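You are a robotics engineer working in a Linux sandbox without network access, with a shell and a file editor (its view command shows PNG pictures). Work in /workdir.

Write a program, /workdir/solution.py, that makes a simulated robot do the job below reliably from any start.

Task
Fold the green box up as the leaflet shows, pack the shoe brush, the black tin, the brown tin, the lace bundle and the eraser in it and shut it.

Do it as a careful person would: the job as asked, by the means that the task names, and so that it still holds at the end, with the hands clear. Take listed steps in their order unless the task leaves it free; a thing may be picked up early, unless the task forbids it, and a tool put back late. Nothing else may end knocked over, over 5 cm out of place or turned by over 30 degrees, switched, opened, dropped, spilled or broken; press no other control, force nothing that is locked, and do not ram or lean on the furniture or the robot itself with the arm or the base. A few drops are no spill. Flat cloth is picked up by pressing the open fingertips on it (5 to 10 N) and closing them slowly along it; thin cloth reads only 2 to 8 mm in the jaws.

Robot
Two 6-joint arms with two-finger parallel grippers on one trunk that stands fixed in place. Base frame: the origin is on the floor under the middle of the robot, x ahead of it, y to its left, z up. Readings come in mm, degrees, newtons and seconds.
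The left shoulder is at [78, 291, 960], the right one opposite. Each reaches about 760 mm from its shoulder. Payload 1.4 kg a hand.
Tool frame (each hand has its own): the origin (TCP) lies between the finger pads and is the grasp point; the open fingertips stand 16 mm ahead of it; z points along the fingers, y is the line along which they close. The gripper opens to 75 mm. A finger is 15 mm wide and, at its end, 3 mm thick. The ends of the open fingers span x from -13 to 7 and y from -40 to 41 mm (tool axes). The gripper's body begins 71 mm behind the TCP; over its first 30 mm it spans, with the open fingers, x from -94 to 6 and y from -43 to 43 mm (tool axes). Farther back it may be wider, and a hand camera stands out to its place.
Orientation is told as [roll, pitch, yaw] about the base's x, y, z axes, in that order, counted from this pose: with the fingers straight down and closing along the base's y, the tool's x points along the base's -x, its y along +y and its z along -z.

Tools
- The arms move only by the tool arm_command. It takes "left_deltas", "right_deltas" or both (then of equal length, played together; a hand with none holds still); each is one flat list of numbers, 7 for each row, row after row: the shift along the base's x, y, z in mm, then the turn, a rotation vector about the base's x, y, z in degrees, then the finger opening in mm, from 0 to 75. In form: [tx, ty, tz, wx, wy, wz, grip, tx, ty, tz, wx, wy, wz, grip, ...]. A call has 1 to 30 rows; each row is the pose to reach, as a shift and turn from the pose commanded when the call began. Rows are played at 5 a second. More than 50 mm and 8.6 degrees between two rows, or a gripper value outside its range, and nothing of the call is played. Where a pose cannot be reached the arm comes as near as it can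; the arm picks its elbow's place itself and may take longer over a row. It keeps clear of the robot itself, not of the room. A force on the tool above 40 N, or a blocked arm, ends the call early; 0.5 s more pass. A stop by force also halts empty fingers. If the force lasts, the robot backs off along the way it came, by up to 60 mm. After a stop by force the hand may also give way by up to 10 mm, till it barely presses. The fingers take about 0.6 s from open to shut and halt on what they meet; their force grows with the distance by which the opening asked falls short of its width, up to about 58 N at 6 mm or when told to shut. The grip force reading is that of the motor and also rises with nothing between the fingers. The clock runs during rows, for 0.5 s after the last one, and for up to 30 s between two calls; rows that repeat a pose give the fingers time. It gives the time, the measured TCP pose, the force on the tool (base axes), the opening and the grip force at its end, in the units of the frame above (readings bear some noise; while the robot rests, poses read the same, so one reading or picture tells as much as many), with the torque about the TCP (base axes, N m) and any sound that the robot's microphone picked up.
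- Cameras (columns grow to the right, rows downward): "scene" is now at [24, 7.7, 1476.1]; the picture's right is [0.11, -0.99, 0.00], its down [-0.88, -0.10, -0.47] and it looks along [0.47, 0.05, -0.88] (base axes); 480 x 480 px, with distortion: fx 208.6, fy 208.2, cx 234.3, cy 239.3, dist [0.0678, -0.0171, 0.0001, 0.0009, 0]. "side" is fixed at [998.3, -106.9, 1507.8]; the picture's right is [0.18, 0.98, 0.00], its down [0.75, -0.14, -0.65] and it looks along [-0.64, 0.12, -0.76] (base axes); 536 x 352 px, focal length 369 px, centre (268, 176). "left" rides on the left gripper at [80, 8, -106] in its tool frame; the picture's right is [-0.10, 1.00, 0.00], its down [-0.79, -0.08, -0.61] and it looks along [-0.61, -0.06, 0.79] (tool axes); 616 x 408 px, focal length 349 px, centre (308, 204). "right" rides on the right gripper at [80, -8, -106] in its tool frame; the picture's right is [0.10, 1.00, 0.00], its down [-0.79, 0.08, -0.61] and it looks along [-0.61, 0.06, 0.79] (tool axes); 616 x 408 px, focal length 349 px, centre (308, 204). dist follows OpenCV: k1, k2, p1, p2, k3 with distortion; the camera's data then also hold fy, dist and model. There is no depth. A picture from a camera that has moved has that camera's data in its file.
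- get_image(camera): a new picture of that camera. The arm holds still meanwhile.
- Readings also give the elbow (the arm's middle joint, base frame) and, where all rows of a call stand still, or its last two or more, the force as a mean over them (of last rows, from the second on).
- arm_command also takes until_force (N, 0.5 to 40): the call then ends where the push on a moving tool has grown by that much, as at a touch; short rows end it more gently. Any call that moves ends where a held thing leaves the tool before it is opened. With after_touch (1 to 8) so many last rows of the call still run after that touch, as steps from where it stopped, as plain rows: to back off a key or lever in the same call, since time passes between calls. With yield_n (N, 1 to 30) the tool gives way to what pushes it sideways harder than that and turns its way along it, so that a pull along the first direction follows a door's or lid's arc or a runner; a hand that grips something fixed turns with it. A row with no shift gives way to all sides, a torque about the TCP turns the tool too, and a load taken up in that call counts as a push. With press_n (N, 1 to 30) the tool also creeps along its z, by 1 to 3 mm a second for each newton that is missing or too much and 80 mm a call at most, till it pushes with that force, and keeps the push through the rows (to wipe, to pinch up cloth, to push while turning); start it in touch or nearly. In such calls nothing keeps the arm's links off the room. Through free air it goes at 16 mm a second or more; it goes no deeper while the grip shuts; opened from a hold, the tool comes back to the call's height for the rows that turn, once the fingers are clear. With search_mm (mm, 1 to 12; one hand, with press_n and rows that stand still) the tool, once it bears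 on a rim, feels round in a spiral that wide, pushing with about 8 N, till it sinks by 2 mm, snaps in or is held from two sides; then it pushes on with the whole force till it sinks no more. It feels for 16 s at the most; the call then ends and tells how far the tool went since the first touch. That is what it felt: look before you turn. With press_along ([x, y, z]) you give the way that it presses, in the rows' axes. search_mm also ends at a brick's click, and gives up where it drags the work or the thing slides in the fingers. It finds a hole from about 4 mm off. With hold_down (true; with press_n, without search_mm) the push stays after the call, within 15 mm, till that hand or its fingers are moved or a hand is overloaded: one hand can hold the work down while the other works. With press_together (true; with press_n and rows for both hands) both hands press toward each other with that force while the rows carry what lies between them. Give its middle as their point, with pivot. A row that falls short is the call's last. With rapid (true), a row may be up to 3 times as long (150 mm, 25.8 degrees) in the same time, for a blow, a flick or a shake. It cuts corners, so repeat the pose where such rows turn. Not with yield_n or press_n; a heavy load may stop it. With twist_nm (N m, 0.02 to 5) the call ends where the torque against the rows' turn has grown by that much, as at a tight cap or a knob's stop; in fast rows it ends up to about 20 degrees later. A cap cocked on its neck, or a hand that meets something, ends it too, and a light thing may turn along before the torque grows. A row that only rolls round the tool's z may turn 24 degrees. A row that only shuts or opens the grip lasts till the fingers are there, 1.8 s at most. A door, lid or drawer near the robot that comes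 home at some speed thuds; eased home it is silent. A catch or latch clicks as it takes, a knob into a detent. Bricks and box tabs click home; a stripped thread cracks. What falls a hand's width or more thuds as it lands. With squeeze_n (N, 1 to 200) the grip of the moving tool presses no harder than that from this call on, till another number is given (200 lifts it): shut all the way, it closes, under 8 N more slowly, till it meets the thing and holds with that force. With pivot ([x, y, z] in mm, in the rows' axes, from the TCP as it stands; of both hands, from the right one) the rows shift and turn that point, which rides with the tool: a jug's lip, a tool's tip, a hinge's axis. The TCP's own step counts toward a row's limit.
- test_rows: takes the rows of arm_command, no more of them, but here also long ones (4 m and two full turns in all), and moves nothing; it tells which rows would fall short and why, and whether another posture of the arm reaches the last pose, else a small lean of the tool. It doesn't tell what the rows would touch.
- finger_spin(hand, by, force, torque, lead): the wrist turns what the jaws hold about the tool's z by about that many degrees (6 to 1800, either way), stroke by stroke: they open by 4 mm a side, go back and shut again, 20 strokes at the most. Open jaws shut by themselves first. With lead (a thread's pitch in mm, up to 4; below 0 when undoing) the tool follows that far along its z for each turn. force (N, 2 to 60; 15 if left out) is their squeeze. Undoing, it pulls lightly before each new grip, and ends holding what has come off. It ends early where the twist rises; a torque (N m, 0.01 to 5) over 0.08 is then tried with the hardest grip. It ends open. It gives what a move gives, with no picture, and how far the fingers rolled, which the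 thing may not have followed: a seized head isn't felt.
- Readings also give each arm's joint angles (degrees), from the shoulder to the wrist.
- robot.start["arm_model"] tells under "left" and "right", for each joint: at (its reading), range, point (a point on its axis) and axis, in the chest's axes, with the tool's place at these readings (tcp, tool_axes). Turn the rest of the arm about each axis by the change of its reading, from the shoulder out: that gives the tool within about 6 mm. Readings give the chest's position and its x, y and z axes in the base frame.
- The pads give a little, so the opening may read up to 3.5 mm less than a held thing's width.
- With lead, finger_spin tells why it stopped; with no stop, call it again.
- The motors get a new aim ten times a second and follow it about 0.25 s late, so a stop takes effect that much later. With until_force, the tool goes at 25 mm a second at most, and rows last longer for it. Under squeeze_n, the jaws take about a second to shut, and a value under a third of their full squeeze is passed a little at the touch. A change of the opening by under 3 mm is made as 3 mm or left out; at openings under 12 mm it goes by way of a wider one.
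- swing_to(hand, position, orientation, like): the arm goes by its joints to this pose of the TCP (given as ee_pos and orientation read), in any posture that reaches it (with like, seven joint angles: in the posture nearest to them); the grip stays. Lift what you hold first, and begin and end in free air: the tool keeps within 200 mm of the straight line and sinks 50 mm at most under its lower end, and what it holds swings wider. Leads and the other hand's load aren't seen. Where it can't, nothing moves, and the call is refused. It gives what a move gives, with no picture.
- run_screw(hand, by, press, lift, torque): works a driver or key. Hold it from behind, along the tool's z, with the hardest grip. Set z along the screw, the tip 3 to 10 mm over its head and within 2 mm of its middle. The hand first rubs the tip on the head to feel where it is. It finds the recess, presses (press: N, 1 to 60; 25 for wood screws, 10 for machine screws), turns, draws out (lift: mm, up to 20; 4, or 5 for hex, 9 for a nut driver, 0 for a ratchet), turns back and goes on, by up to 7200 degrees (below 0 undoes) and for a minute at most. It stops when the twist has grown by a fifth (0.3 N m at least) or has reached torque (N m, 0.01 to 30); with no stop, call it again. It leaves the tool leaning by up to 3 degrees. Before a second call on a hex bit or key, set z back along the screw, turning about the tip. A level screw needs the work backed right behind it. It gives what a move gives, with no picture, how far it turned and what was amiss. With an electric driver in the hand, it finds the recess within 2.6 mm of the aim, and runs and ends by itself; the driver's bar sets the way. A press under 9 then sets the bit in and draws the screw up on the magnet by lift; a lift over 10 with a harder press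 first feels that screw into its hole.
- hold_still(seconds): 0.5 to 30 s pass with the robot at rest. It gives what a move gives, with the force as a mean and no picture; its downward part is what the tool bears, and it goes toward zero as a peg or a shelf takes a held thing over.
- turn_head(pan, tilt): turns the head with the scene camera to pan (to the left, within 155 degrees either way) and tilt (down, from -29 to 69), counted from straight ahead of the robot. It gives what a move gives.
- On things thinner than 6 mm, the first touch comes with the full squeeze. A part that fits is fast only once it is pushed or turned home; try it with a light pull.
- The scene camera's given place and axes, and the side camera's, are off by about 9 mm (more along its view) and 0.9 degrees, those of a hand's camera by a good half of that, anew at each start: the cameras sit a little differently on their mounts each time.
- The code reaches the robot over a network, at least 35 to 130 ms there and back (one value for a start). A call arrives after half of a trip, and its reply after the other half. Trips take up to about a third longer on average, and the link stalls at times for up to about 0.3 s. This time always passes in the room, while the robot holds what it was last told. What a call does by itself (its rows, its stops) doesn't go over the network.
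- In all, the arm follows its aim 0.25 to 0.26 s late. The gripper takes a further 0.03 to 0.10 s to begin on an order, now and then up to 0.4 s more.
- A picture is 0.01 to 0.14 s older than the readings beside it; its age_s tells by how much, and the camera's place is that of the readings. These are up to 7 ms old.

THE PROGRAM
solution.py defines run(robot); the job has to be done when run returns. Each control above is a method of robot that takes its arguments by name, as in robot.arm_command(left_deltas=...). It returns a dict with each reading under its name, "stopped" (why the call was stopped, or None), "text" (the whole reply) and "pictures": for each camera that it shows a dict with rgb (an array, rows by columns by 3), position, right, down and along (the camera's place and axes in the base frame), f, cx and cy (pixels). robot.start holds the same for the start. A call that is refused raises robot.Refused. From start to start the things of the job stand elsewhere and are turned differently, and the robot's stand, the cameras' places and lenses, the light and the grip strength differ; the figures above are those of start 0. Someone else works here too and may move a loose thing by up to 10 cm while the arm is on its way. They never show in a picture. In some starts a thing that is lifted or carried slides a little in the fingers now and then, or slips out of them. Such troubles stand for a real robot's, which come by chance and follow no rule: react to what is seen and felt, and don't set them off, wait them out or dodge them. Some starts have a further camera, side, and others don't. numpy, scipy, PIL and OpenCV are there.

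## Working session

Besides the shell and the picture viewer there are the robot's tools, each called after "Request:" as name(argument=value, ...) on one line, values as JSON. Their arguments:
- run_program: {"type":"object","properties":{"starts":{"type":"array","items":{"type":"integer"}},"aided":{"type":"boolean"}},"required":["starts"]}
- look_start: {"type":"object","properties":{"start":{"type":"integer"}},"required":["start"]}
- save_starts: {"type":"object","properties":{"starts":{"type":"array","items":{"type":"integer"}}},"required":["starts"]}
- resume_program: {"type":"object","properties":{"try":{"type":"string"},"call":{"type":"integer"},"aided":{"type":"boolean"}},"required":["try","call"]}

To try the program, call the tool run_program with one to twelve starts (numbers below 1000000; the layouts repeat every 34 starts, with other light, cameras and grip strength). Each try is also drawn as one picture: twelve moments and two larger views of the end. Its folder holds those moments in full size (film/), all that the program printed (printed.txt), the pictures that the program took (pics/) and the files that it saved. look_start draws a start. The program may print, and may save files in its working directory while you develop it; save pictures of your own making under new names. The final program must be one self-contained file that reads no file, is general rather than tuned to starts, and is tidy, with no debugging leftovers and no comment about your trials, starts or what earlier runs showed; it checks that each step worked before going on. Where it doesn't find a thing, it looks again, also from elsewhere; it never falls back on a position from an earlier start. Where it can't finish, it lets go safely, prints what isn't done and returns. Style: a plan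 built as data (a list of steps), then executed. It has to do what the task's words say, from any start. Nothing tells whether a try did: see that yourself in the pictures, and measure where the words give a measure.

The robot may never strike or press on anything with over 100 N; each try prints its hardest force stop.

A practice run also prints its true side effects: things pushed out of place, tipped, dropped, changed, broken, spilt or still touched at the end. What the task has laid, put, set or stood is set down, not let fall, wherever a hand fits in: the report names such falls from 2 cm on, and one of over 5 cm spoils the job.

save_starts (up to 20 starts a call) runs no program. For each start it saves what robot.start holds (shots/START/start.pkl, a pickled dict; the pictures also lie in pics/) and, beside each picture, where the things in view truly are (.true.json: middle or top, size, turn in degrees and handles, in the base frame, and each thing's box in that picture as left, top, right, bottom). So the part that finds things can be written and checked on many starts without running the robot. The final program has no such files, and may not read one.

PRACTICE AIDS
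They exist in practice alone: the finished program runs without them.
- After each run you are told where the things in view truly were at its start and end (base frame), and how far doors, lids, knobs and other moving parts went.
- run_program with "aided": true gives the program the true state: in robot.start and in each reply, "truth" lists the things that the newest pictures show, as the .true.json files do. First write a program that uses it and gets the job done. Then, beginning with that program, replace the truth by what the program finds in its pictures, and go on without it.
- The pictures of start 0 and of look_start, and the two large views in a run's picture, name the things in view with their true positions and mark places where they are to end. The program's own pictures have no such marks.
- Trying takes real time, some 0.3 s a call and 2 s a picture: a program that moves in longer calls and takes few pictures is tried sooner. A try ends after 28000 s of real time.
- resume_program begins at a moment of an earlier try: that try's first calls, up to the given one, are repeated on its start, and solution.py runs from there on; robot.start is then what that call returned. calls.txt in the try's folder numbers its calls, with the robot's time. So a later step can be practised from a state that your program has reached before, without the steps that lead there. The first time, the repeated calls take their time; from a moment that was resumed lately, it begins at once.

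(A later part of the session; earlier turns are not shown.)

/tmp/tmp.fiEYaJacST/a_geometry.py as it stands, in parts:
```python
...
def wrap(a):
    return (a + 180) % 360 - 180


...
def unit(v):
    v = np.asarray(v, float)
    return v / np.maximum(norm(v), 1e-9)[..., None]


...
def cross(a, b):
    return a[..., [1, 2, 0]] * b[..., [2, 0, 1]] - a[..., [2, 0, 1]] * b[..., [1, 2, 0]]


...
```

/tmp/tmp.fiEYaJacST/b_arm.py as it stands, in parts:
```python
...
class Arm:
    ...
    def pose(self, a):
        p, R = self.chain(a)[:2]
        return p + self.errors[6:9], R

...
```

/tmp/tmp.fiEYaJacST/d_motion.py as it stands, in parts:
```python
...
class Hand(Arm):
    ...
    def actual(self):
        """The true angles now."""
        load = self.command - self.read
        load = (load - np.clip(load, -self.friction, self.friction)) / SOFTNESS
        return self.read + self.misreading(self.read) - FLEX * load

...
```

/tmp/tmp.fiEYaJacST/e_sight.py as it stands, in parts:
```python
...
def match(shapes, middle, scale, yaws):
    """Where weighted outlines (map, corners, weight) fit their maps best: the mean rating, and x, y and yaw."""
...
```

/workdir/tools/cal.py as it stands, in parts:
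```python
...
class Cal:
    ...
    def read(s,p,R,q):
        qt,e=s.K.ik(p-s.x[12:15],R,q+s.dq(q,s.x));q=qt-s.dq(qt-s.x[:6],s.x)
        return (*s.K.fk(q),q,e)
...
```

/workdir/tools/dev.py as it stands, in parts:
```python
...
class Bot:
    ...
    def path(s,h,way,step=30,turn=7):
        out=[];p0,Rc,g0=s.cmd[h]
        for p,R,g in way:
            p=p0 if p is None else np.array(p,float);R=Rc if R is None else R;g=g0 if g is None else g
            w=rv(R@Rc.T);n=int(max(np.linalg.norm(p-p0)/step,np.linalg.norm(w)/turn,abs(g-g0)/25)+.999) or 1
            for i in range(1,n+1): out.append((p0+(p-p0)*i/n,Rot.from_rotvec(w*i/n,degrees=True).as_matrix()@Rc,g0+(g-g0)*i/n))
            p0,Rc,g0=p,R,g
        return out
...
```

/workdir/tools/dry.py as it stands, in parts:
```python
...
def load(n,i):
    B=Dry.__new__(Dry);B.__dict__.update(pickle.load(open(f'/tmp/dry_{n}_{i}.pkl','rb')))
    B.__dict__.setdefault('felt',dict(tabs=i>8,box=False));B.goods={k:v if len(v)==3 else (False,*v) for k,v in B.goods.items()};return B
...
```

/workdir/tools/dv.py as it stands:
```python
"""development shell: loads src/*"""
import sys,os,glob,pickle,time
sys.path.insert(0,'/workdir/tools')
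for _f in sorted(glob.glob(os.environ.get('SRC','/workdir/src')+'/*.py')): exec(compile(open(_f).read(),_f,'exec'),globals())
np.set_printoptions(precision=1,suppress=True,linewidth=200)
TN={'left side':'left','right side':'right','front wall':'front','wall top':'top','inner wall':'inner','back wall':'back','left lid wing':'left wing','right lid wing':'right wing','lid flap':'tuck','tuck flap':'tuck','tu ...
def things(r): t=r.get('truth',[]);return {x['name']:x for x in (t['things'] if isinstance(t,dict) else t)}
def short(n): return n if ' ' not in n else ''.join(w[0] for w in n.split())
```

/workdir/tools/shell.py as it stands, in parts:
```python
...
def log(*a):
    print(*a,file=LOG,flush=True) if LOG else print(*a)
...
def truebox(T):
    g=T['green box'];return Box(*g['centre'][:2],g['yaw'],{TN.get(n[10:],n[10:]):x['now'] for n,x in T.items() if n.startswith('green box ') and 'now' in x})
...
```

```bash
cd /workdir; cat > tools/t.py <<'E'
import sys;sys.path.insert(0,'/workdir/tools')
from shell import *
for run,first in (('083_start6',1140),('083_start26',1030)):
    d=pickle.load(open(f'runs/{run}/rec.pkl','rb'));print(run)
    n=0
    for i,l in enumerate(d['log']):
        if l['call']>first and l['camera']=='scene':
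            T=l['T'];t=truebox(T);q=lambda p:((np.array(p)-t.origin)@t.R).round(0)
            print(i,l['call'],{k:round(t.folds[k]) for k in('back','lid','tuck')},'lid c',q(T['green box lid']['centre']),*([(g[:5],q(T[g]['centre']),round(wrap(T[g]['yaw']-t.yaw))) for g in GOODS] if n in(0,7) else []))
            n+=1
            if n>9:break
E
./py tools/t.py; grep -E "put at|^1[5-9]|^20|: " runs/083_start6/log.txt | tail -32 | cut -c1-150; cat src/i_packing.py
```

```text
083_start6
389 1148 {'back': 41, 'lid': 31, 'tuck': 67} lid c [  1. 158. 119.] ('shoe ', array([  8., -31.,  14.]), 0) ('black', array([44., 34., 13.]), -62) ('brown', array([-20.,  14.,  13.]), 41) ('lace ', array([-70.,  40.,  12.]), 89) ('erase', array([-83., -33.,  13.]), 1)
395 1162 {'back': 41, 'lid': 31, 'tuck': 67} lid c [  1. 158. 119.]
396 1166 {'back': 41, 'lid': 31, 'tuck': 67} lid c [  1. 158. 119.]
397 1169 {'back': 41, 'lid': 63, 'tuck': 67} lid c [ 0. 13. 93.]
398 1173 {'back': 41, 'lid': 76, 'tuck': 92} lid c [-1. 13. 81.]
399 1175 {'back': 41, 'lid': 86, 'tuck': 92} lid c [ 1.  9. 65.]
400 1177 {'back': 41, 'lid': 86, 'tuck': 91} lid c [-0.  8. 65.]
401 1179 {'back': 41, 'lid': 86, 'tuck': 91} lid c [-0.  8. 64.] ('shoe ', array([  8., -32.,  14.]), 0) ('black', array([43., 35., 13.]), -62) ('brown', array([-21.,  15.,  13.]), 40) ('lace ', array([-71.,  40.,  12.]), 89) ('erase', array([-84., -34.,  13.]), 1)
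402 1182 {'back': 41, 'lid': 86, 'tuck': 92} lid c [-0.  8. 66.]
405 1189 {'back': 87, 'lid': 86, 'tuck': 92} lid c [-0.  8. 66.]
083_start26
325 1032 {'back': 37, 'lid': 31, 'tuck': 66} lid c [  0. 167. 114.] ('shoe ', array([ 21., -36.,  14.]), -179) ('black', array([60., 30., 13.]), 127) ('brown', array([-23.,  32.,  13.]), -173) ('lace ', array([-77.,  22.,  12.]), -89) ('erase', array([-67., -51.,  13.]), 91)
326 1036 {'back': 37, 'lid': 31, 'tuck': 66} lid c [  0. 167. 114.]
327 1039 {'back': 37, 'lid': 64, 'tuck': 66} lid c [ 0. 14. 93.]
328 1044 {'back': 37, 'lid': 78, 'tuck': 83} lid c [-0. 12. 79.]
329 1046 {'back': 37, 'lid': 84, 'tuck': 58} lid c [ 1.  5. 63.]
330 1048 {'back': 37, 'lid': 87, 'tuck': 49} lid c [ 0.  7. 62.]
331 1050 {'back': 37, 'lid': 86, 'tuck': 49} lid c [ 1.  7. 62.]
332 1053 {'back': 37, 'lid': 77, 'tuck': 55} lid c [-0. 13. 80.] ('shoe ', array([ 20., -37.,  14.]), -179) ('black', array([58., 28., 13.]), 127) ('brown', array([-24.,  29.,  13.]), -172) ('lace ', array([-77.,  21.,  12.]), -89) ('erase', array([-67., -54.,  13.]), 93)
335 1059 {'back': 52, 'lid': 52, 'tuck': 68} lid c [ -0. 104. 127.]
338 1065 {'back': 52, 'lid': 52, 'tuck': 68} lid c [ -0. 104. 127.]
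  go l20 [pinching, left front ear, (-143.0, -132.0), -0.0, -1, 120, {left: 87}] (array([-65.,   0.]), 177)
   ! 568 ['heard: click, click']
  go l20 [pinching, right wing, (136.0, 289), -90.0, -1.0, 100, {tuck: 0}] (array([-45., -35.]), 58)
  go l18 [pinching, right wing, (136.0, 289), -98.0, -1.0, 162, {back: 65, tuck: -25}] (array([-45.,  10.]), 199)
  go l18 [pinching, left wing, (-136.0, 289), -82.0, 1.0, 162, {tuck: -25}] (array([  0., -35.]), 334)
   ! 773 ['stopped in row 6 (right hand): the arm was blocked (hand on something outside); the commanded pose is now the ']
fold the left wing in: a move was cut short: stopped in row 6 (right hand): the arm was blocked (hand on something outside); the commanded pose is now
  go l17 [pinching, left wing, (-136.0, 289), -90.0, 1.0, 100, {tuck: 0}] (array([  0., -35.]), 334)
   ! 790 ['stopped in row 5 (right hand): the arm was blocked (hand on something outside); the commanded pose is now the ']
fold the left wing in: a move was cut short: stopped in row 5 (right hand): the arm was blocked (hand on something outside); the commanded pose is now
   ! 791 ['stopped in row 6 (right hand): the arm was blocked (hand on something outside); the commanded pose is now the ']
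   ! 792 ['stopped in row 6 (right hand): the arm was blocked (hand on something outside); the commanded pose is now the ']
   ! 793 ['stopped in row 6 (right hand): the arm was blocked (hand on something outside); the commanded pose is now the ']
  go l15 [pinching, left wing, (-136.0, 289), -82.0, 1.0, 162, {back: 65, tuck: -25}] (array([  0., -35.]), 347)
   ! 813 ['stopped in row 14 (right hand): the arm was blocked; the commanded pose is now the measured one']
fold the left wing in: a move was cut short: stopped in row 14 (right hand): the arm was blocked; the commanded pose is now the measured one
  go l16 [pinching, tuck, (40, 345), -70, -1, 116, {back: 24}] (array([-101.5,  -30. ]), 333)
15 pack the shoe brush #869 t=1778 real=3160 cpu=235 rows=5083
pack the shoe brush: a move was cut short: stopped in row 7 (left hand): the held thing left the tool; the commanded pose is now the measured one
  put at [ 11. -30.  14.] 1 slot [ 23 -36   0]
16 pack the black tin #911 t=1852 real=3260 cpu=241 rows=5317
  put at [45. 34. 13.] -61 slot [54 33  0]
17 pack the brown tin #936 t=1889 real=3317 cpu=243 rows=5444
  put at [-20.  13.  24.] 38 slot [-16  16   0]
18 pack the lace bundle #967 t=1940 real=3389 cpu=246 rows=5610
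  put at [-70.  36.  12.] 89 slot [-66  38  90]
19 pack the eraser #995 t=1986 real=3452 cpu=248 rows=5768
  put at [-76. -34.  13.] 1 slot [-64 -36  90]
pack the eraser: the hands find no room to pack the eraser
pack the eraser: the box has been moved
pack the eraser: the hands find no room to pack the eraser
20 shut the lid #1143 t=2235 real=3847 cpu=283 rows=6540
# ---------------------------------------------------------------- packing

DOWN = attitude(-Z, -X)
GRIP = np.array([-2, 0, 8.])   # the point of the tool that lies in the middle of a held thing
SQUEEZE = 20
# Where the goods go in the tray (u, v, yaw); they leave room for the fingers, the lid's wings and its tuck.
ARRANGEMENTS = [dict(zip(GOODS, np.array(slots) * [side, 1, 1])) for side in (1, -1) for slots in (
    [(-23, -36, 0), (-54, 33, 0), (11, 33, 0), (66, 38, 90), (64, -36, 90)],
    [(-23, -36, 0), (-54, 33, 0), (11, 33, 0), (66, -22, 90), (65, 52, 90)])]
Grips = collections.namedtuple("Grips", "score width offset lean tilt R middle height")


@functools.cache
def stances(name, spare):
    """The ways to hold one of the goods that lies at the origin, with the fingers opened by so much more than it is wide.

    Also gives the openings, and points along the fingers' edges. A far thing is taken higher up, so that the hand can
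    lean more before its camera meets the table.
    """
    length, width, height, _ = GOODS[name]
    turns = range(0, 360, 10 if length == width else 90 if length < 60 else 180)
    offsets = np.array([0, -.25, .25, -.5, .5]) * (length - 40) if length > 60 else (0, -7)
    tilts = (0,) if length == width else (0, -7, 7, -14, 14)
    leans = [(lean, 0) for lean in range(-14, 50, 7)] + [(53, 0), (56, 0), (56, 5), (58, 5)]
    turn, offset, tilt, lean, up = np.array([(*a, *b) for a in itertools.product(turns, offsets, tilts) for b in leans], float).T
    R = yawed(turn) @ rot(tilt[:, None] * X) @ rot(-lean[:, None] * Y) @ DOWN
    held = np.where(turn % 180, length, width)
    opening = np.minimum(held + spare, 75)
    points = (fingers(0)[::4] + np.sign(fingers(9)[::4] * Y) * opening[:, None, None] / 2 - GRIP) @ R.swapaxes(1, 2)
    over, middle = 2.5 + up - points[..., 2].min(1), (offset + lean / 11 * (length == width))[:, None] * yawed(turn)[..., 0]
    score = np.minimum(3 * (height - 6 - up - (opening + held) / 2 * sin(abs(tilt))), 30)
    return Grips(score, held, offset, lean, tilt, R, middle, over), opening, points + (middle + over[:, None] * Z)[:, None]


def above(p, R):
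    """The place to which a thing is lifted, a little way back along the fingers."""
    return p + 75 * Z - 12 * R[..., 2]


def apart(name, a, b):
    """How far one of the goods has come from one place and yaw to another."""
    return cdist(outline(name, *a), outline(name, *b)).min(1).max()


def around(box, goods, name):
    """The walls of the tray and the other goods, as obstacles."""
    return box.blocks(["base"]) + [as_block(other, *where) for other, where in goods.items() if other != name]


class Packer(Folder):
    """Puts the goods into the tray."""

    arrangement = ARRANGEMENTS[0]

    def grips(self, hand, name, place, yaw, spare, blocks):
        """The ways in which a hand can hold one of the goods that lies at a place."""
        (score, held, offset, lean, tilt, R, middle, over), opening, points = stances(name, spare)
        R, middle = yawed(yaw) @ R, place + middle @ yawed(yaw).T
        p = middle + over[:, None] * Z - R @ GRIP
        a = hand.solve(np.array([p, above(p, R), p + 15 * Z - 55 * R[..., 2]]), R)
        score = np.minimum(score, 3 * hand.room(a).min(0))
        good = score > 0
        balls = hand.balls(a[:, good], opening[good])
        near = [block for block in blocks if distances(place, [block]) < 120] + [COLUMN]
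        score[good] = np.min([score[good], gaps(balls, self.room).min((0, 2)) - 5, tucked(balls).min(0) - 15,
                              gaps(balls, blocks)[..., FINGERS:].min((0, 2)),
                              2 * gaps(balls, [self.board, TABLETOP])[..., FINGERS:].min((0, 2)) + 4,
                              4 * distances(place + points[good] @ yawed(yaw).T, near).min(-1) - 4], 0)
        score *= 1 - abs(tilt) / 90 - abs(offset) / 2.5 / GOODS[name][0] - abs(lean - 10) / 300
        return Grips(*(part[score > 0] for part in (score, held, offset, lean, tilt, R, middle, over)))

    def transfer(self, name, slot, box, goods):
        """The best way to bring one of the goods to a slot: score, hand, width held, and the waypoints here and there."""
        best, blocks = (0, None), around(box, goods, name)
        for hand in self.hands:
            here = self.grips(hand, name, *goods[name], 18, blocks)
            if here.score.max(initial=0) <= best[0]:
                continue
            there = self.grips(hand, name, box.place((*slot[:2], CARD)), box.yaw + slot[2], 9, blocks)
            width, offset, lean, tilt = (abs(a[:, None] - b) for a, b in zip(here[1:5], there[1:5]))
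            level = 30 - 99 * (width + offset) - (lean * GOODS[name][0] / 240) ** 2 - (tilt / 2.5) ** 2
            scores = np.minimum(np.minimum(here.score[:, None], there.score), level)
            scores += (scores > 0) * (here.score[:, None] + there.score + level) / 20
            scores *= .75 ** self.tried[name, hand.name]
            if scores.max(initial=0) > best[0]:
                i, j = np.unravel_index(scores.argmax(), scores.shape)
                best = scores[i, j], (hand, here.width[i], *((grips.middle[k] + here.height[i] * Z, grips.R[k])
                                                             for grips, k in ((here, i), (there, j))))
        return best

    def rate_arrangement(self, slots, names, box):
        """How much room the hands have while they pack these goods in this way, as far as they get."""
        goods, total = self.lying(box), 0
        for name in names:
            score = self.transfer(name, slots[name], box, goods)[0]
            if score <= 0:
                break
            goods[name] = box.place((*slots[name][:2], CARD)), box.yaw + slots[name][2]
            total += np.sqrt(18 * min(score, 18))
        return total / len(names)

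    def vacancy(self, name):
        """The slot of one of the goods, or a free one near it if the others lie in its way or in that of the fingers."""
        slots, goods = self.arrangement, self.lying()
        others = [as_block(other, *(self.goods[other][1:] if self.goods[other][0] else (slot * [1, 1, 0], slot[2])))
                  for other, slot in slots.items() if other != name]
        choices = np.r_[[slots[name]], list(itertools.product(range(-76, 77, 4), range(-52, 73, 4), (0, 90)))]
        foot = np.concatenate([size * outline(name, 0 * Z, 0) for size in (.5, 1)]) + 10 * Z
        points = (choices * [1, 1, 0])[:, None] + foot @ yawed(choices[:, 2]).swapaxes(1, 2)
        room = np.minimum(np.minimum(distances(points, others), 92 - abs(points[..., 0])), 79 - abs(points[..., 1] - 9)).min(1)
        merit, best = np.minimum(room, 12) - norm((choices - choices[0]) * [1, 1, .2]) / 25 - 99 * (room < 1), (-50, slots[name])
        for i in [0] + [None] * 24:
            i = merit.argmax() if i is None else i
            score = self.transfer(name, choices[i], self.box, goods)[0]
            if not i and score > 6 and room[i] > 2:
                return slots[name]
            best = max(best, (min(score, 14) + merit[i], choices[i]), key=lambda pair: pair[0])
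            merit[norm(choices - choices[i]) < 9] = -99
        return best[1]

    def packed(self, name, leeway=0):
        """Whether one of the goods lies in the tray, clear of where the wings and the tuck come down."""
        if name not in self.goods or not self.goods[name][0]:
            return False
        u, v, _ = outline(name, *self.goods[name][1:]).T
        return max(abs(u).max() - 94, -72 - v.min(), v.max() - 94) < leeway

    def sighting(self, hand, name):
        """How far from its known place a hand that hovers over one of the goods sees it; None if it is not near there."""
        known, (place, yaw), picture = self.goods[name], self.lying()[name], self.picture(hand.name)
        seen, now = self.spot(picture, name, place, 30, .25, .3), self.lying()[name]
        self.goods[name], ray = known, unit(place - picture.eye)
        if seen and apart(name, now, (place, yaw)) < 18:   # a flat view, or one of a long thing's part, tells only the bearing
            shift, ahead = now[0] - place, unit(ray * [1, 1, 0])
            return shift - ahead * dot(shift, ahead) * (1 if GOODS[name][0] > 100 else ramp(ray[2], -.8, -.45))

    def fetch(self, name, slot):
        """Bring the open fingers just above one of the goods, aimed with the hand's camera; if it seems gone, look from afar."""
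        doubted = None
        for _ in range(5):
            goods = self.lying()
            plan, (place, yaw) = self.transfer(name, slot, self.box, goods)[1], goods[name]
            if not plan:
                raise Trouble(f"the hands find no room to pack the {name}")
            hand, width, (p, R), (q, Q) = plan
            hover, other = way(p + 15 * Z - 55 * R[:, 2], R, 75, tip=GRIP), self.other(hand)
            swept = hand.balls(np.linspace(hand.posture(hover)[0], hand.posture(way(above(q, Q), Q, 75, tip=GRIP))[0], 8), 75.)
            self.travel({other: self.aside(other, swept, [self.box]), hand: hand.posture(hover)}, around(self.box, goods, None))
            shift, confirmed = self.sighting(hand, name), doubted and apart(name, doubted, goods[name]) < 12
            if shift is not None or confirmed:
                shift = 0 if shift is None else shift
                self.note_good(name, place + shift, yaw)
                self.move({hand: [way(p + shift + 26 * Z, R, 75, tip=GRIP)]}, 12)
                if confirmed or self.sighting(hand, name) is not None:
                    return hand, width, (p + shift, R), (q, Q)
                self.move({hand: [hover]}, 16)
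            doubted = goods[name]
            self.find_goods([name])
        raise Trouble(f"the {name} does not lie still")

    def lower(self, hand, p, R):
        """Set a held thing down with a light push."""
        self.move({hand: [way(q, R, 0, tip=GRIP) for q in (above(p, R), p + 25 * Z)]}, 16, rest=0)
        self.move({hand: [way(p + 2 * Z, R, 0, tip=GRIP), way(p, R, 0, -3 * Z, GRIP)]}, 7, rest=2)

    def release(self, hand, p, R, width):
        self.carrying = False
        self.grasp(hand, min(width + 9, 75), squeeze_n=200)
        self.move({hand: [way(q, R, hand.grip, tip=GRIP) for q in (p + 3 * Z, above(p, R))]}, 16)

    def put(self, name):
        slot, box = self.arrangement[name], self.box
        hand, width, (p, R), (q, Q) = self.fetch(name, slot)
        p = p + cross(R[:, 1], Z) * (0, 9, -5, 15)[self.tried[name, "missed"] % 4]
        self.tried[name, hand.name] += 1
        opening, goods = min(width + 18, 75), self.lying()
        blocks = [(middle, axes, half + GOODS[name][0] / 5) for middle, axes, half in around(box, goods, name)]
        self.move({hand: [way(p + height * Z, R, opening, tip=GRIP) for height in (25, 24, 0)]}, 9, rest=2)
        self.grasp(hand, 0, squeeze_n=SQUEEZE)
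        self.furnish(but=name)
        if abs(hand.opening - width + 1.5) > 6:
            self.tried[name, "missed"] += 1
            raise Trouble(f"the fingers did not get hold of the {name}")
        self.carrying = True
        try:
            self.move({hand: [way(above(p, R), R, 0, tip=GRIP)]}, 16)
            self.travel({hand: hand.posture(way(above(q, Q), Q, 0, tip=GRIP))}, blocks, parking=False)
            self.glance()
            turn = self.box.R @ box.R.T
            q, Q = self.box.origin + turn @ (q - box.origin), turn @ Q
            self.lower(hand, q, Q)
        except Trouble:
            if hand.opening > width / 2:
                self.travel({hand: hand.posture(way(above(p, R), R, 0, tip=GRIP))}, blocks, parking=False)
                self.lower(hand, p, R)
                self.release(hand, p, R, width)
            raise
        self.goods[name] = True, np.r_[slot[:2], CARD], slot[2]
        self.release(hand, q, Q, width)
```

```bash
cd /workdir; awk '/^13 fold/{f=1} f' runs/083_start6/log.txt | sed -n '1,100p' | cut -c1-150 | grep -v "^    #" | awk 'NR<12 || NR>30' | head -75; grep -h "put at" runs/08[23]_*/log.txt | sed 's/[][]/ /g' | awk '{printf "%d,%d ", $3-$8, $4-$9}'
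```

```text
13 fold the left wing in #747 t=1550 real=2798 cpu=206 rows=4397
  shift [48. 38.  7.]
  go l30 [carrying, left, -40, 0, 1] None
  go l18 [pinching, left wing, (-136.0, 289), -82.0, 1.0, 162, {tuck: -25}] (array([  0., -35.]), 334)
  #771 see 0.89 p249 [458. 230.  55.] e [-2. -0. -0.] rfe=90-8 
   ! 773 ['stopped in row 6 (right hand): the arm was blocked (hand on something outside); the commanded pose is now the ']
fold the left wing in: a move was cut short: stopped in row 6 (right hand): the arm was blocked (hand on something outside); the commanded pose is now
  #781 see 0.91 p252 ~0.8 [459. 230.  55.] e [-2.  1.  0.] lw=0+0 rfe=90-8 
  go l17 [pinching, left wing, (-136.0, 289), -90.0, 1.0, 100, {tuck: 0}] (array([  0., -35.]), 334)
  #787 see 0.87 p255 [459. 230.  55.] e [-3.  1.  0.] rfe=90-8 
   ! 790 ['stopped in row 5 (right hand): the arm was blocked (hand on something outside); the commanded pose is now the ']
   spot shoe  p281 [-8.  6.] 0
  #875 fetch left 34 lean [21, 21]
pack the shoe brush: a move was cut short: stopped in row 7 (left hand): the held thing left the tool; the commanded pose is now the measured one
  #883 see 0.90 p285 [400. 208.  -3.] e [-4.  2.  0.] rfe=90-9 
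  #892 fetch left 34 lean [14, 14]
  #900 see 0.87 p292 [400. 208.  -3.] e [-2.  2.  0.] rfe=90-9 
  put at [ 11. -30.  14.] 1 slot [ 23 -36   0]
  #909 see 0.89 p295 [400. 208.  -3.] e [-4.  0.  0.] rfe=90-9 
16 pack the black tin #911 t=1852 real=3260 cpu=241 rows=5317
   spot black p296 [ -2. -10.] 0
  #918 fetch left 55 lean [28, 21]
  #925 see 0.85 p302 [400. 208.  -3.] e [-5.  0.  1.] rfe=90-9 
  put at [45. 34. 13.] -61 slot [54 33  0]
  #934 see 0.89 p305 [400. 208.  -3.] e [-4.  2.  1.] rfe=90-9 
17 pack the brown tin #936 t=1889 real=3317 cpu=243 rows=5444
   spot brown p306 [-5. -9.] 0
  #942 fetch left 55 lean [42, 28]
  #949 see 0.89 p312 [400. 208.  -3.] e [-1. -1.  1.] rfe=90-8 
  put at [-20.  13.  24.] 38 slot [-16  16   0]
  #961 see 0.92 p315 [400. 208.  -3.] e [-4.  2.  0.] rfe=90-8 
   miss brown p315
18 pack the lace bundle #967 t=1940 real=3389 cpu=246 rows=5610
   spot lace  p317 [-8.  2.] -1
  #974 fetch left 24 lean [29, 29]
  #982 see 0.87 p323 [400. 208.  -3.] e [-3.  0.  0.] rfe=90-8 
  put at [-70.  36.  12.] 89 slot [-66  38  90]
  #993 see 0.91 p326 [400. 208.  -3.] e [-4.  2.  1.] rfe=90-8 
   spot lace  p326 [-7.  4.] 2
19 pack the eraser #995 t=1986 real=3452 cpu=248 rows=5768
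   spot erase p327 [7. 1.] 63
  #1009 fetch left 50 lean [28, 14]
  #1017 see 0.89 p335 [400. 208.  -3.] e [-2. -0.  1.] rfe=90-8 
  put at [-76. -34.  13.] 1 slot [-64 -36  90]
  #1027 see 0.91 p338 [400. 208.  -3.] e [-4.  0.  1.] rfe=90-8 
   spot erase p338 [-7.  5.] 0
   spot erase p339 [-6.  6.] 0
pack the eraser: the hands find no room to pack the eraser
  #1038 see 0.92 p343 [400. 208.  -3.] e [-3.  1.  1.] rfe=90-8 
   spot erase p343 [-8.  7.] 0
   spot erase p344 [-8.  7.] 0
   spot erase p345 [3. 2.] -14
   spot erase p346 [-4. 15.] -78
   miss erase p348
   spot erase p349 [-7.  6.] -2
  #1063 fetch left 30 lean [0, 7]
  #1071 see 0.30 p355 [355. 359.  88.] e [  42. -150.  -90.] rfe=90-8 TILT 9
pack the eraser: the box has been moved
  #1083 see 0.91 p358 [416. 201.  -4.] e [-4.  2.  0.] rfe=90-8 
   miss erase p358
   miss erase p359
   miss erase p361
   spot erase p363 [ -1. -10.] -74
   miss erase p364
   miss erase p365
   miss erase p366
   miss erase p367
   miss erase p369
   miss erase p370
   miss erase p371
   miss erase p372
   spot erase p373 [2. 9.] -1
pack the eraser: the hands find no room to pack the eraser
  #1123 see 0.82 p377 [416. 201.  -4.] e [-1.  4.  0.] front=90-8 rfe=90-8 
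   miss erase p377
1,4 -3,1 -4,1 -1,6 -3,-1 -4,7 -7,5 -3,2 -4,-4 0,-2 2,3 -1,2 6,5 2,0 3,5 0,0 4,1 3,2 2,9 3,3 1,2 5,-8 2,-6 -2,-6 -1,-6 -15,3 2,-4 -1,2 1,-5 4,-5 1,5 -9,1 -7,6 -1,8 -1,11 -2,-2 -10,-3 -2,-4 -2,-5 -2,-2 -8,3 -14,-8 -7,3 -1,4 4,-2 0,-1 -5,-3 1,-7 0,-3 1,-2 -3,1 -2,-1 0,-2 -1,-2 0,5 -15,3 -6,0 -11,5 -1,6 -3,1 -2,0 6,-4 -12,-1 -9,-6 -5,-3 5,-2 0,-4 -3,-2 0,-6 0,3 1,1 -2,3 0,4 -3,7 1,3 -3,5 -3,4 2,3 -3,9 0,2 -12,6 -9,1 -4,-3 -4,-2 -12,2 -2,-2 -10,-2 0,-3 -5,-4 -2,-2 -6,-2 2,-4 -4,-4 0,-3 -2,-8 
```

```bash
cd /workdir; cat src/f_watching.py
```

```text
# ---------------------------------------------------------------- looking

BOARD = 9.0   # the thickness of the board on which the goods lie
LOST = .5     # a fit that finds a smaller share of the box's edges than this is not believed
PALM = np.array(list(itertools.product((-94, 6), (-45, 45), (-69, -100))), float)
# What stands around the work, from corner to corner in the table's axes: cloths, socks, shelf board, lasts and post.
SURROUNDINGS = np.array([[(-1200, 400, 0), (-745, 680, 52)], [(-240, 395, 0), (85, 660, 10)], [(25, -800, 220), (450, 200, 295)],
                         [(105, -800, 295), (450, 0, 380)], [(20, 160, -100), (65, 215, 900)]], float)


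def shown(hand, a, points, blocks=()):
    """The share of these points that a hand's camera would show in each posture, past its fingers, the beam and the blocks."""
    eyes, axes = hand.camera(a, hand.errors)
    local = (points - eyes[:, None]) @ axes
    right, down = np.moveaxis(local[..., :2] / np.maximum(local[..., 2:], 1), -1, 0)
    framed = (abs(right) < .82) & (down > -.55) & (down < np.where(abs(right) < .2, .25, -.08))
    return (framed & ~pierces(eyes[:, None], points, [BEAM, *blocks])).mean(1)


class Watcher(Body):
    """Finds out where things are, and how the arms and cameras are off."""

    def __init__(self, robot):
        super().__init__(robot)
        self.head = np.zeros(3), np.eye(3)   # how the scene camera truly sits on its mount
        self.random = np.random.default_rng(0)
        self.goods, self.board = {}, None    # for each of the goods: if it is in the tray, its place and its yaw
        self.woods = {name: [wood_samples(data["rgb"])] for name, data in robot.start["pictures"].items()}

    def picture(self, name):
        data = self.robot.get_image(camera=name)["pictures"][name]
        (eye, axes), balls = camera_pose(data), {hand.name: hand.balls(hand.actual(), hand.opening) for hand in self.hands}
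        self.woods[name] = (self.woods[name] + [wood_samples(data["rgb"])])[:8]
        white = np.median(np.concatenate(self.woods[name] + [np.full((1, 3), 4.9, np.float32)]), 0)
        if name == "scene":
            picture = Picture(data, eye + axes @ self.head[0], axes @ self.head[1], white, np.concatenate(list(balls.values())))
            picture.given, picture.doubt = (eye, axes), np.repeat([1.5, .1], 3)
            return picture
        hand = getattr(self, name)
        R = axes @ hand.mount[1].T
        hand.read = hand.angles(eye - R @ hand.mount[0], R)
        (eye, axes), (p, R) = hand.camera(hand.read, hand.errors), hand.pose(hand.read + hand.misreading(hand.read))
        balls[name][:HAND] = eye - 999 * axes[:, 2]
        parts = [p + points @ R.T for points in (*np.split(fingers(hand.opening), 2), PALM)]
        picture = Picture(data, eye, axes, white, np.concatenate(list(balls.values())), parts)
        picture.read = hand.read
        return picture

    def views(self, hand, targets, distances, margin):
        """The postures, clear of everything, in which a hand's camera looks at one of these points."""
        sight = PRESSES @ hand.mount[1] @ unit([0, -.25, 1])
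        offsets = -apply(PRESSES, hand.mount[0]) - np.array(distances)[:, None, None] * sight
        p = (np.array(targets)[:, None, None] + offsets).reshape(-1, 3)
        turn = np.arange(len(p)) % len(PRESSES)
        a, other = hand.solve(p, PRESSES[turn]), self.other(hand)
        a = a[(hand.room(a) > 10) & (sight[turn, 2] < -.55)]
        return a[self.clearance(hand, a, 75., self.box.blocks(), other.balls(other.actual(), other.opening)[None]) > margin]

    def stand_back(self):
        self.travel({hand: (np.r_[azimuth, hand.parked[1:]], 75) for hand, azimuth in zip(self.hands, (45, -25))})

    def find_box(self):
        """Find the flat blank and what stands around it, with the head turned if need be."""
        self.stand_back()
        pan, tilt = self.robot.start["head pan, tilt"]
        for turn in (0, 20, -20, 45):
            if turn:
                self.robot.turn_head(pan=pan + turn, tilt=tilt)
            picture = self.picture("scene")
            if boxes := find_blank(picture):
                self.box, pictures = boxes[0], []
                self.note_furniture(picture)
                for hand in self.hands:
                    self.lookout(hand, np.concatenate([box.rim()[::4] for box in boxes]))
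                    pictures.append(self.picture(hand.name))
                self.box = max(boxes, key=lambda box: sum(locate(copy.copy(picture), box) for picture in pictures))
                return picture
        raise Trouble("the blank is nowhere to be seen")

    def note_furniture(self, picture):
        rating, corner, axes = find_table(picture, self.box.origin)
        foot, turn = find_leaflet(picture, corner, axes)
        leaning_back = turn @ rot(-27 * X)
        self.table, self.head_place = (corner, axes), picture.eye
        self.room = [BEAM, MAST, (foot + leaning_back @ [0, 58, 148], leaning_back, np.array([212, 60, 150.]))]
        self.room += [(corner + axes @ (low + high) / 2, axes, (high - low) / 2) for low, high in SURROUNDINGS]
        self.furniture = self.room

    def inland(self, points):
        """How far points lie within the table's near edge and its right end."""
        corner, axes = self.table
        along, back, _ = np.moveaxis((points - corner) @ axes, -1, 0)
        return np.minimum(np.minimum(back, -along), np.minimum(along + 1000, 715 - back))

    def study(self, hand, count=9):
        """Pictures of the blank from postures that differ as much as possible, each located on the blank."""
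        box = self.box
        self.stand_back()
        a = self.views(hand, box.place([(u, v, 0) for u in (-90, 0, 90) for v in (-130, 0, 130)]), (280, 340, 400), 55)
        share = shown(hand, a, box.place(MARKS[MARK_CUT][::8]))
        a = a[share.argsort()[-max(len(a) // 2, 60):]]
        chosen = [hand.target]
        while len(chosen) <= min(count, len(a)):
            chosen.append(a[cdist(a * [1, 1, 1, .8, .8, .6], np.array(chosen) * [1, 1, 1, .8, .8, .6]).min(1).argmax()])
        pictures, chosen = [], chosen[1:]
        while chosen:
            goal = chosen.pop(cdist(chosen, [hand.target]).argmin())
            with contextlib.suppress(Trouble):
                self.travel({hand: (goal, 75)})
                picture = self.picture(hand.name)
                if locate(picture, box) > .6:
                    pictures.append(picture)
        return pictures

    def lookout(self, hand, points, variety=0., blocks=()):
        """Bring a hand to a near posture from which its camera shows most of these points past the blocks."""
        middle = points.mean(0)
        a = self.views(hand, [middle], (300, 370, 440), 45)
        aside = norm(cross(hand.chain(a)[0] - middle, unit(self.head_place - middle)))
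        costs = abs((a - hand.target) * [1, 1, 1, .8, .7, .6]).max(1, initial=0) / 100 + .7 * ramp(aside, 200, 80)
        costs += variety * self.random.normal(size=len(a)) - (6 if blocks else 2.5) * shown(hand, a, points, blocks)
        for goal in a[costs.argsort()[:3]]:
            with contextlib.suppress(Trouble):
                return self.travel({hand: (goal, 75)}, parking=False)

    def see(self, sought=(), loose=(), step=32, earlier=()):
        """Fit the box to a new picture from each camera; gives the share of its edges found, the folds' doubts and the pictures.

        Panels that are sought may stand at any angle, loose ones most likely near the one expected.
        """
        pictures = [*map(self.picture, ("left", "right", "scene")), *earlier]
        names = [name for name in PANELS if name in (*sought, *loose)]
        starts = [self.box, place_roughly(self.box, pictures, sought, step)]
        best = refine(starts, pictures, names, self.box)
        if best[0] < LOST + .12:   # it may have been turned, about the middle of its outline
            middle = self.box.rim().mean(0)
            starts = [Box(*(middle + yawed(turn) @ (self.box.origin - middle))[:2], self.box.yaw + turn, self.box.folds) for turn in range(0, 360, 30)]
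            starts = [place_roughly(place_roughly(box, pictures, (), 64), pictures, names) for box in starts]
            best = max(best, refine(starts, pictures, names, self.box), key=lambda found: found[0])
        share, box, doubts, pictures = best
        if share > LOST:
            beyond = max(box.folds["back"] - 90, 0)   # the back wall cannot pass its ears
            self.box = box.folded({"back": box.folds["back"] - beyond, "lid": box.folds["lid"] + beyond})
        return share, doubts, pictures

    def look(self, sought=(), loose=()):
        """Find out where the box is and how these panels stand; what is unclear or surprising is looked at from elsewhere too."""
        expected, more, earlier = self.box.folds, [], []
        for variety in (0, .3, .6):
            points = np.concatenate([self.box.rim()[::5]] + [self.box.on(name, PANELS[name][3]) for name in (*sought, *sought, *loose)])
            for hand in self.hands:
                self.lookout(hand, points, variety)
            self.box = self.box.folded(expected)
            share, doubts, pictures = self.see([*sought, *more], loose, 64 if variety else 32, earlier)
            unclear = [name for name in sought if doubts[name] > 4]
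            surprised = any(abs(self.box.folds[name] - expected[name]) > 25 for name in PANELS)
            if share > LOST and not unclear and (variety or not surprised):
                return
            earlier, more = (pictures[:2], []) if share > LOST else ([], list(PANELS)[1:] if variety else [])
        if share <= LOST:
            raise Trouble("the box is not seen clearly")
        self.box = self.box.folded({name: expected[name] for name in unclear if doubts[name] > 8})

    def glance(self):
        """With the hands at the box, make sure that it is still where it was."""
        before = self.box
        if self.see()[0] <= LOST or norm((self.box.where - before.where) * [1, 1, 3]) > 14:
            raise Trouble("the box has been moved")

    def in_tray(self, points):
        return (abs((points - self.box.origin) @ self.box.R)[..., :2] < PANELS["base"][3][2, :2]).all(-1)

    def lying(self, box=None):
        """The place and the yaw of each of the known goods; those in the tray go along with the box."""
        box = box or self.box
        return {name: (box.place(place), box.yaw + yaw) if inside else (place, yaw) for name, (inside, place, yaw) in self.goods.items()}

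    def note_good(self, name, place, yaw):
        box = self.box
        self.goods[name] = (True, (place - box.origin) @ box.R, yaw - box.yaw) if self.in_tray(place) else (False, place, yaw)

    def support(self, point):
        """The height of what lies under a point: the tray's base, the board or the table."""
        if self.in_tray(point):
            return TABLE + CARD
        return TABLE + BOARD * (not self.board or distances(point * [1, 1, 0] + TABLE * Z, [self.board]) < 1)

    def bare(self, points):
        """Whether a thing could lie at these points: in the tray, or on the table and clear of what stands around."""
        return self.in_tray(points) | (self.inland(points) > 25) & (distances(points, self.room[2:]) > 25)

    def spot(self, picture, name, near, size, least=.4, share=.9):
        """Note where one of the goods lies, if a picture shows it around a point, and that share of it at least."""
        rating, place, yaw = find_good(picture, name, near, size, self.bare)
        ray = place + np.mean(GOODS[name][2:]) * Z - picture.eye
        place = place + ray * (self.support(place) - place[2]) / ray[2]
        found = rating > least and picture.shows(outline(name, place, yaw) + GOODS[name][2] * Z, self.box.blocks()) > share
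        if found:   # on wood, a thing's flank and shadow make it seem nearer
            self.note_good(name, place + 5 * unit(ray * [1, 1, 0]) * (not self.in_tray(place)), yaw)
        return found

    def review(self, hand, names, variety=0.):
        """Look with a hand's camera at the places of these goods; gives those that are not seen near them."""
        points = np.concatenate([outline(name, *self.lying()[name])[::2] + 10 * Z for name in names])
        self.lookout(hand, points, variety, self.box.blocks())
        picture = self.picture(hand.name)
        return [name for name in names if not self.spot(picture, name, self.lying()[name][0], 40, .3)]

    def find_goods(self, names):
        """Look for goods where they were, then all over the table, with a hand's camera at one likely place after another."""
        unseen = [name for name in names if name in self.goods]
        for variety, hand in itertools.product((0, .5), sorted(self.hands, key=lambda hand: norm(hand.at() - self.box.origin))):
            unseen = unseen and self.review(hand, unseen, variety)
        hidden = [name for name in unseen if self.goods[name][0]]   # these stay in the tray unless they are plainly elsewhere
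        names = unseen + [name for name in names if name not in self.goods]
        if not names:
            return
        self.goods = {name: where for name, where in self.goods.items() if name not in names or name in hidden}
        (corner, axes), scene = self.table, self.picture("scene")
        hints = [find_good(scene, name, corner + axes @ [-400, 250, 5], 520, self.bare)[1] for name in names]
        places = [self.board[0]] if self.board else []
        places += [np.median(hints, 0), self.box.origin] + [corner + axes @ [along, 200, 5] for along in (-170, -400, -700)]
        for count, (variety, middle, hand) in enumerate(itertools.product((0, .5), places, (self.right, self.left))):
            self.lookout(hand, grid(middle + 15 * Z, 110, 55).reshape(-1, 3), variety, self.box.blocks())
            picture = self.picture(hand.name)
            names = [name for name in names if not self.spot(picture, name, middle, 190, .5 if name in hidden else .4)]
            if set(names) <= set(hidden if count > 4 else ()):
                return
        raise Trouble(f"the {names[0]} is nowhere to be seen")

    def furnish(self, but=None):
        """Count the board and the goods outside the tray as furniture."""
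        self.furniture = self.room + [self.board] + [as_block(name, place, yaw, 5) for name, (inside, place, yaw) in self.goods.items()
                                                     if not inside and name != but]

    def find_board(self):
        """The board lies under the goods, and the brush lies across it."""
        self.find_goods(list(GOODS))
        middle, axes = np.mean([place for place, _ in self.lying().values()], 0), yawed(self.lying()["shoe brush"][1])
        self.board = np.r_[middle[:2], TABLE + BOARD / 2], axes, np.array([96, 151, BOARD / 2])
        self.furnish()
```

```bash
cd /workdir; cat > tools/t.py <<'E'
import sys;sys.path.insert(0,'/workdir/tools')
from shell import *
rows=[]
for run in sorted(glob.glob('runs/08[23]_*')):
    L=open(run+'/log.txt').read().split('\n');d=pickle.load(open(run+'/rec.pkl','rb'))['log'];name=None
    for l in L:
        m=re.match(r'\d+ pack the (.*?) #',l)
        if m: name=m[1]
        m=re.match(r'  #(\d+) fetch (\w+) (\S+) lean \[(\d+), (\d+)',l)
        if m: f=m
        m=re.match(r'  put at \[(.*?)\] (\S+) slot \[(.*?)\]',l)
        if m:
            at=np.array(m[1].split(),float);sl=np.array(m[3].split(),float)
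            k=[i for i,e in enumerate(d) if e['call']>int(f[1]) and e['camera']=='scene'][0];e=d[k]
            h=[h for h in e['hands'] if h.name==f[2]][0];p,R=h.pose(h.actual());b=Box(*e['box'][0]);Rb=b.R.T@R
            y=unit(Rb[:,1]*[1,1,0]);x=unit(cross(y,Rb[:,2]*[0,0,1]));x*=np.sign(dot(x,Rb[:,0]))
            err=(at-sl)*[1,1,0]
            # the estimate's error at the pick, in the tool's axes
            e0=d[k-3];h0=[h for h in e0['hands'] if h.name==f[2]][0];p0,R0=h0.pose(h0.actual());g=e0['goods'][name];t=e0['T'][name]
            y0=unit(R0[:,1]*[1,1,0]);x0=unit(R0[:,0]*[1,1,0]);tb=truebox(e['T']);off=b.where-tb.where;off[2]=0
            ge=(np.array(t['centre'])-g[1]+off)*[1,1,0]
            rows.append((name[:5],run[5:],f[2][0],f[3],f[4],f[5],round(dot(err,x)),round(dot(err,y)),'pick',round(dot(ge,x0)),round(dot(ge,y0)),'u',round(err[0]*np.sign(sl[0]))))
for r in sorted(rows): print(*r,end=' | ')
E
./py tools/t.py | sed 's/_start/_/g'
```

```text
black 082_0 l 55 42 28 3 0 pick -2 0 u -3 | black 082_10 l 55 35 28 7 5 pick 4 3 u -7 | black 082_12 r 55 42 28 -2 -2 pick 0 3 u 1 | black 082_17 r 55 42 35 -4 -1 pick -11 7 u 4 | black 082_2 r 55 35 28 8 4 pick 1 2 u -5 | black 082_20 r 55 35 28 -1 -4 pick -3 5 u 2 | black 082_24 l 55 35 28 8 4 pick 10 3 u -9 | black 082_7 l 55 35 28 10 4 pick 3 3 u -10 | black 082_8 l 55 35 28 16 -3 pick 10 6 u -14 | black 083_14 r 55 28 28 1 -1 pick -6 3 u 0 | black 083_20 r 55 35 28 2 2 pick -3 1 u -3 | black 083_24 l 55 28 14 14 6 pick 11 5 u 15 | black 083_24 l 55 7 7 6 1 pick -415 -26 u 6 | black 083_26 r 55 28 28 -4 -6 pick -9 1 u 6 | black 083_29 l 55 21 21 1 4 pick -4 0 u 0 | black 083_30 l 55 35 28 2 3 pick 2 -3 u -2 | black 083_33 l 55 35 28 2 4 pick 4 1 u -3 | black 083_6 l 55 28 21 9 1 pick 3 1 u -9 | black 083_7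 l 55 35 28 10 3 pick 7 -3 u -10 | black 083_8 l 55 35 28 3 3 pick 7 3 u -2 | brown 082_0 r 55 56 49 4 0 pick -2 2 u 4 | brown 082_10 r 55 42 28 2 3 pick 1 3 u 3 | brown 082_12 r 55 42 35 7 -3 pick 4 -1 u 6 | brown 082_17 r 55 49 42 -2 3 pick -5 14 u -3 | brown 082_2 r 55 49 35 5 3 pick -2 5 u 2 | brown 082_20 r 55 42 28 1 2 pick -5 6 u 1 | brown 082_24 l 55 7 7 7 6 pick -1 4 u 7 | brown 082_7 r 55 35 28 4 -2 pick -2 9 u 2 | brown 082_8 l 55 14 14 7 3 pick 4 2 u 7 | brown 083_14 r 55 28 28 6 -1 pick 9 5 u 5 | brown 083_20 r 55 42 35 2 0 pick -5 1 u 2 | brown 083_24 l 55 7 7 11 5 pick 7 2 u -11 | brown 083_26 l 55 35 28 12 1 pick 3 5 u 12 | brown 083_29 l 55 42 35 -2 3 pick -4 0 u -3 | brown 083_30 r 55 35 28 -1 4 pick -6 4 u 0 | brown 083_33 r 55 35 28 -1 4 pick -2 6 u -2 | brown 083_6 l 55 42 28 4 3 pick 4 3 u 4 | brown 083_7 r 55 35 28 3 0 pick -4 3 u 0 | brown 083_8 l 55 14 14 4 -4 pick 7 4 u -4 | erase 082_0 r 50 28 22 3 -1 pick 1 -1 u 3 | erase 082_10 r 30 36 36 2 0 pick 2 1 u 0 | erase 082_12 r 30 22 25 5 3 pick 5 2 u 3 | erase 082_17 r 50 7 10 -3 3 pick 5 8 u -3 | erase 082_2 r 30 10 10 6 1 pick -2 -1 u -1 | erase 082_20 r 50 35 36 4 5 pick -1 3 u -4 | erase 082_24 l 30 22 7 11 -1 pick -2 5 u 1 | erase 082_7 r 50 35 36 -2 2 pick 3 3 u 2 | erase 083_14 r 30 10 10 3 0 pick 0 4 u 0 | erase 083_20 r 30 28 29 2 1 pick -3 -2 u 1 | erase 083_24 l 30 14 10 1 -3 pick 4 -4 u -3 | erase 083_26 r 30 29 16 5 -3 pick -4 2 u 5 | erase 083_29 r 30 16 22 0 -3 pick -5 -3 u 0 | erase 083_30 r 50 7 10 -1 3 pick 5 5 u -1 | erase 083_33 r 50 28 22 0 2 pick 2 5 u 0 | erase 083_6 l 50 28 14 12 2 pick 9 3 u 12 | erase 083_7 r 30 21 22 2 2 pick -1 1 u 2 | erase 083_8 l 30 7 10 8 2 pick 7 -2 u -2 | lace  082_0 r 24 14 10 6 -1 pick 0 -2 u 1 | lace  082_10 r 24 21 22 4 4 pick 0 -2 u 4 | lace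  082_12 r 24 7 16 0 -2 pick 1 3 u 2 | lace  082_17 r 24 16 10 9 2 pick -1 -8 u -2 | lace  082_2 r 24 14 16 6 2 pick -1 2 u -2 | lace  082_20 r 24 21 22 5 -1 pick 1 2 u -1 | lace  082_24 l 24 42 36 8 -1 pick 4 1 u 1 | lace  082_7 r 24 21 22 5 2 pick -1 2 u 2 | lace  082_8 l 24 35 29 4 -1 pick 4 6 u 1 | lace  083_14 r 24 28 29 7 -1 pick 3 -2 u -1 | lace  083_20 r 24 21 22 2 0 pick 2 4 u 0 | lace  083_24 l 24 42 29 6 -1 pick 5 4 u -1 | lace  083_26 r 24 50 50 6 9 pick 5 9 u 9 | lace  083_29 l 24 14 16 6 0 pick 4 5 u 0 | lace  083_30 r 24 0 7 7 -3 pick 6 2 u 3 | lace  083_33 r 24 7 10 9 -3 pick 7 3 u 3 | lace  083_6 l 24 29 29 2 4 pick 4 2 u 4 | lace  083_7 r 24 28 29 4 5 pick 3 3 u 5 | lace  083_8 l 24 35 29 3 0 pick 1 5 u 0 | shoe  082_0 r 34 36 36 -1 4 pick -2 -3 u 1 | shoe  082_10 l 34 42 35 4 7 pick 3 -2 u -4 | shoe  082_12 r 34 14 16 2 -3 pick -4 -5 u -2 | shoe  082_17 r 34 25 22 0 0 pick 4 4 u 0 | shoe  082_2 r 34 10 10 -1 2 pick 1 -4 u -1 | shoe  082_20 l 34 37 31 15 3 pick 2 7 u -15 | shoe  082_24 l 34 22 21 -1 5 pick -1 4 u 1 | shoe  082_7 r 34 21 21 2 -2 pick 0 1 u -2 | shoe  082_8 l 34 21 21 8 3 pick -2 4 u -8 | shoe  083_14 r 34 14 14 -4 -2 pick -6 -1 u 4 | shoe  083_20 r 34 21 21 -1 -2 pick 0 3 u 1 | shoe  083_24 l 34 21 21 0 5 pick 0 1 u 0 | shoe  083_26 r 34 14 14 2 0 pick -1 7 u -2 | shoe  083_29 l 34 20 20 5 2 pick 3 8 u -5 | shoe  083_30 r 34 28 28 -1 1 pick 3 1 u 1 | shoe  083_33 r 34 28 28 3 5 pick 1 2 u -3 | shoe  083_6 l 34 14 14 12 6 pick 8 2 u -12 | shoe  083_7 r 34 21 21 2 -2 pick 2 4 u -2 | shoe  083_8 l 34 21 21 6 -2 pick 1 6 u 6 | 
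```

```bash
cd /workdir; for d in runs/08[123]_*; do awk '/^14 fold/{f=1} /^15 pack/{f=0} f' $d/log.txt | grep -E "pinching|tuck=|shift" | sed -E 's/.*go (...).*tuck, (.*)\] \(.*/\1 \2/; s/.*tuck=([0-9]+[-+][0-9]+).*/T=\1/; s/ +shift.*/shift/' | tr '\n' ' '; echo " ${d#runs/}"; done | grep T=
```

```text
shift   #591 see 0.74 p175 [398.  27.  35.] e [-11.   2.   0.] tuck=-12+23 lfe=90-8 rfe=90-11    #603 see 0.84 p178 [458. 106.  69.] e [-14.   2.   1.] tuck=-12+22 lfe=90-8 rfe=90-11  r26 (0, 345), -50, -1, 130, {back: 24}   #610 see 0.76 p181 [458. 106.  69.] e [-10.   2.   0.] tuck=-12+20 rfe=90-11  T=74-0  081_start1
shift l26 (0, 345), -50, -1, 130, {} T=76+0  081_start12
shift r24 (0, 345), -50, -1, 130, {back: 24} T=74+0  081_start17
shift r26 (0, 345), -50, -1, 130, {back: 24} T=74+4  081_start4
shift l23 (0, 345), -50, -1, 116, {back: 24} T=65+1  081_start7
shift r26 (0, 345), -50, -1, 130, {back: 24} T=74+0  082_start0
shift l23 (0, 345), -50, -1, 116, {back: 24} T=65+2  082_start10
shift r26 (0, 345), -130, 1, 130, {back: 24} T=74-0  082_start12
shift l25 (0, 345), -50, -1, 130, {back: 24} T=76+0  082_start14
shift r25 (0, 345), -50, -1, 130, {back: 24} T=72+2  082_start17
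l23 (40, 345), -70, -1, 116, {back: 24} T=69-1  082_start2
l24 (-40, 345), -50, -1, 116, {back: 24} T=65+1  082_start20
l23 (40, 345), -70, -1, 116, {back: 24} T=66-1  082_start24
shift l21 (40, 345), -70, -1, 116, {back: 24} T=67+1  082_start7
shift l23 (40, 345), -70, -1, 116, {back: 24} T=64-1  082_start8
shift l26 (0, 345), -50, -1, 130, {back: 24} T=73+1  083_start14
l20 (0, 345), -50, -1, 116, {back: 24} T=64+2  083_start20
l19 (40, 345), -70, -1, 116, {back: 24} T=0+11 T=65+1  083_start24
shift   #806 see 0.85 p243 [447. 100.  38.] e [-7. -0. -0.] tuck=-10+9    #818 see 0.90 p246 [396.  96.  -3.] e [-5. -3. -1.] tuck=-10+8 rfe=90-10  l23 (-40, 345), -50, -1, 116, {back: 24}   #823 see 0.85 p249 [396.  96.  -3.] e [-6. -2. -0.] tuck=-10+8  T=66+2  083_start26
shift   #793 see 0.78 p270 [332. 177. 153.] e [-2. -1. -1.] tuck=-10+12    #803 see 0.84 p273 [ 313.  180. -146.] e [ 1. -1. -1.] tuck=-10+12  r26 (0, 345), -130, 1, 130, {back: 24}   #809 see 0.93 p276 [ 313.  180. -146.] e [ 1. -1. -1.] tuck=-10+11  T=76-1  083_start29
shift r23 (0, 345), -50, -1, 130, {back: 24} T=75+0  083_start30
shift r23 (-40, 345), -50, -1, 116, {back: 24} T=67-0  083_start33
shift l16 (40, 345), -70, -1, 116, {back: 24} T=67+3  083_start6
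shift l23 (0, 345), -50, -1, 116, {back: 24} T=64+1  083_start7
shift r26 (0, 345), -130, 1, 130, {back: 24} T=76+1  083_start8
```

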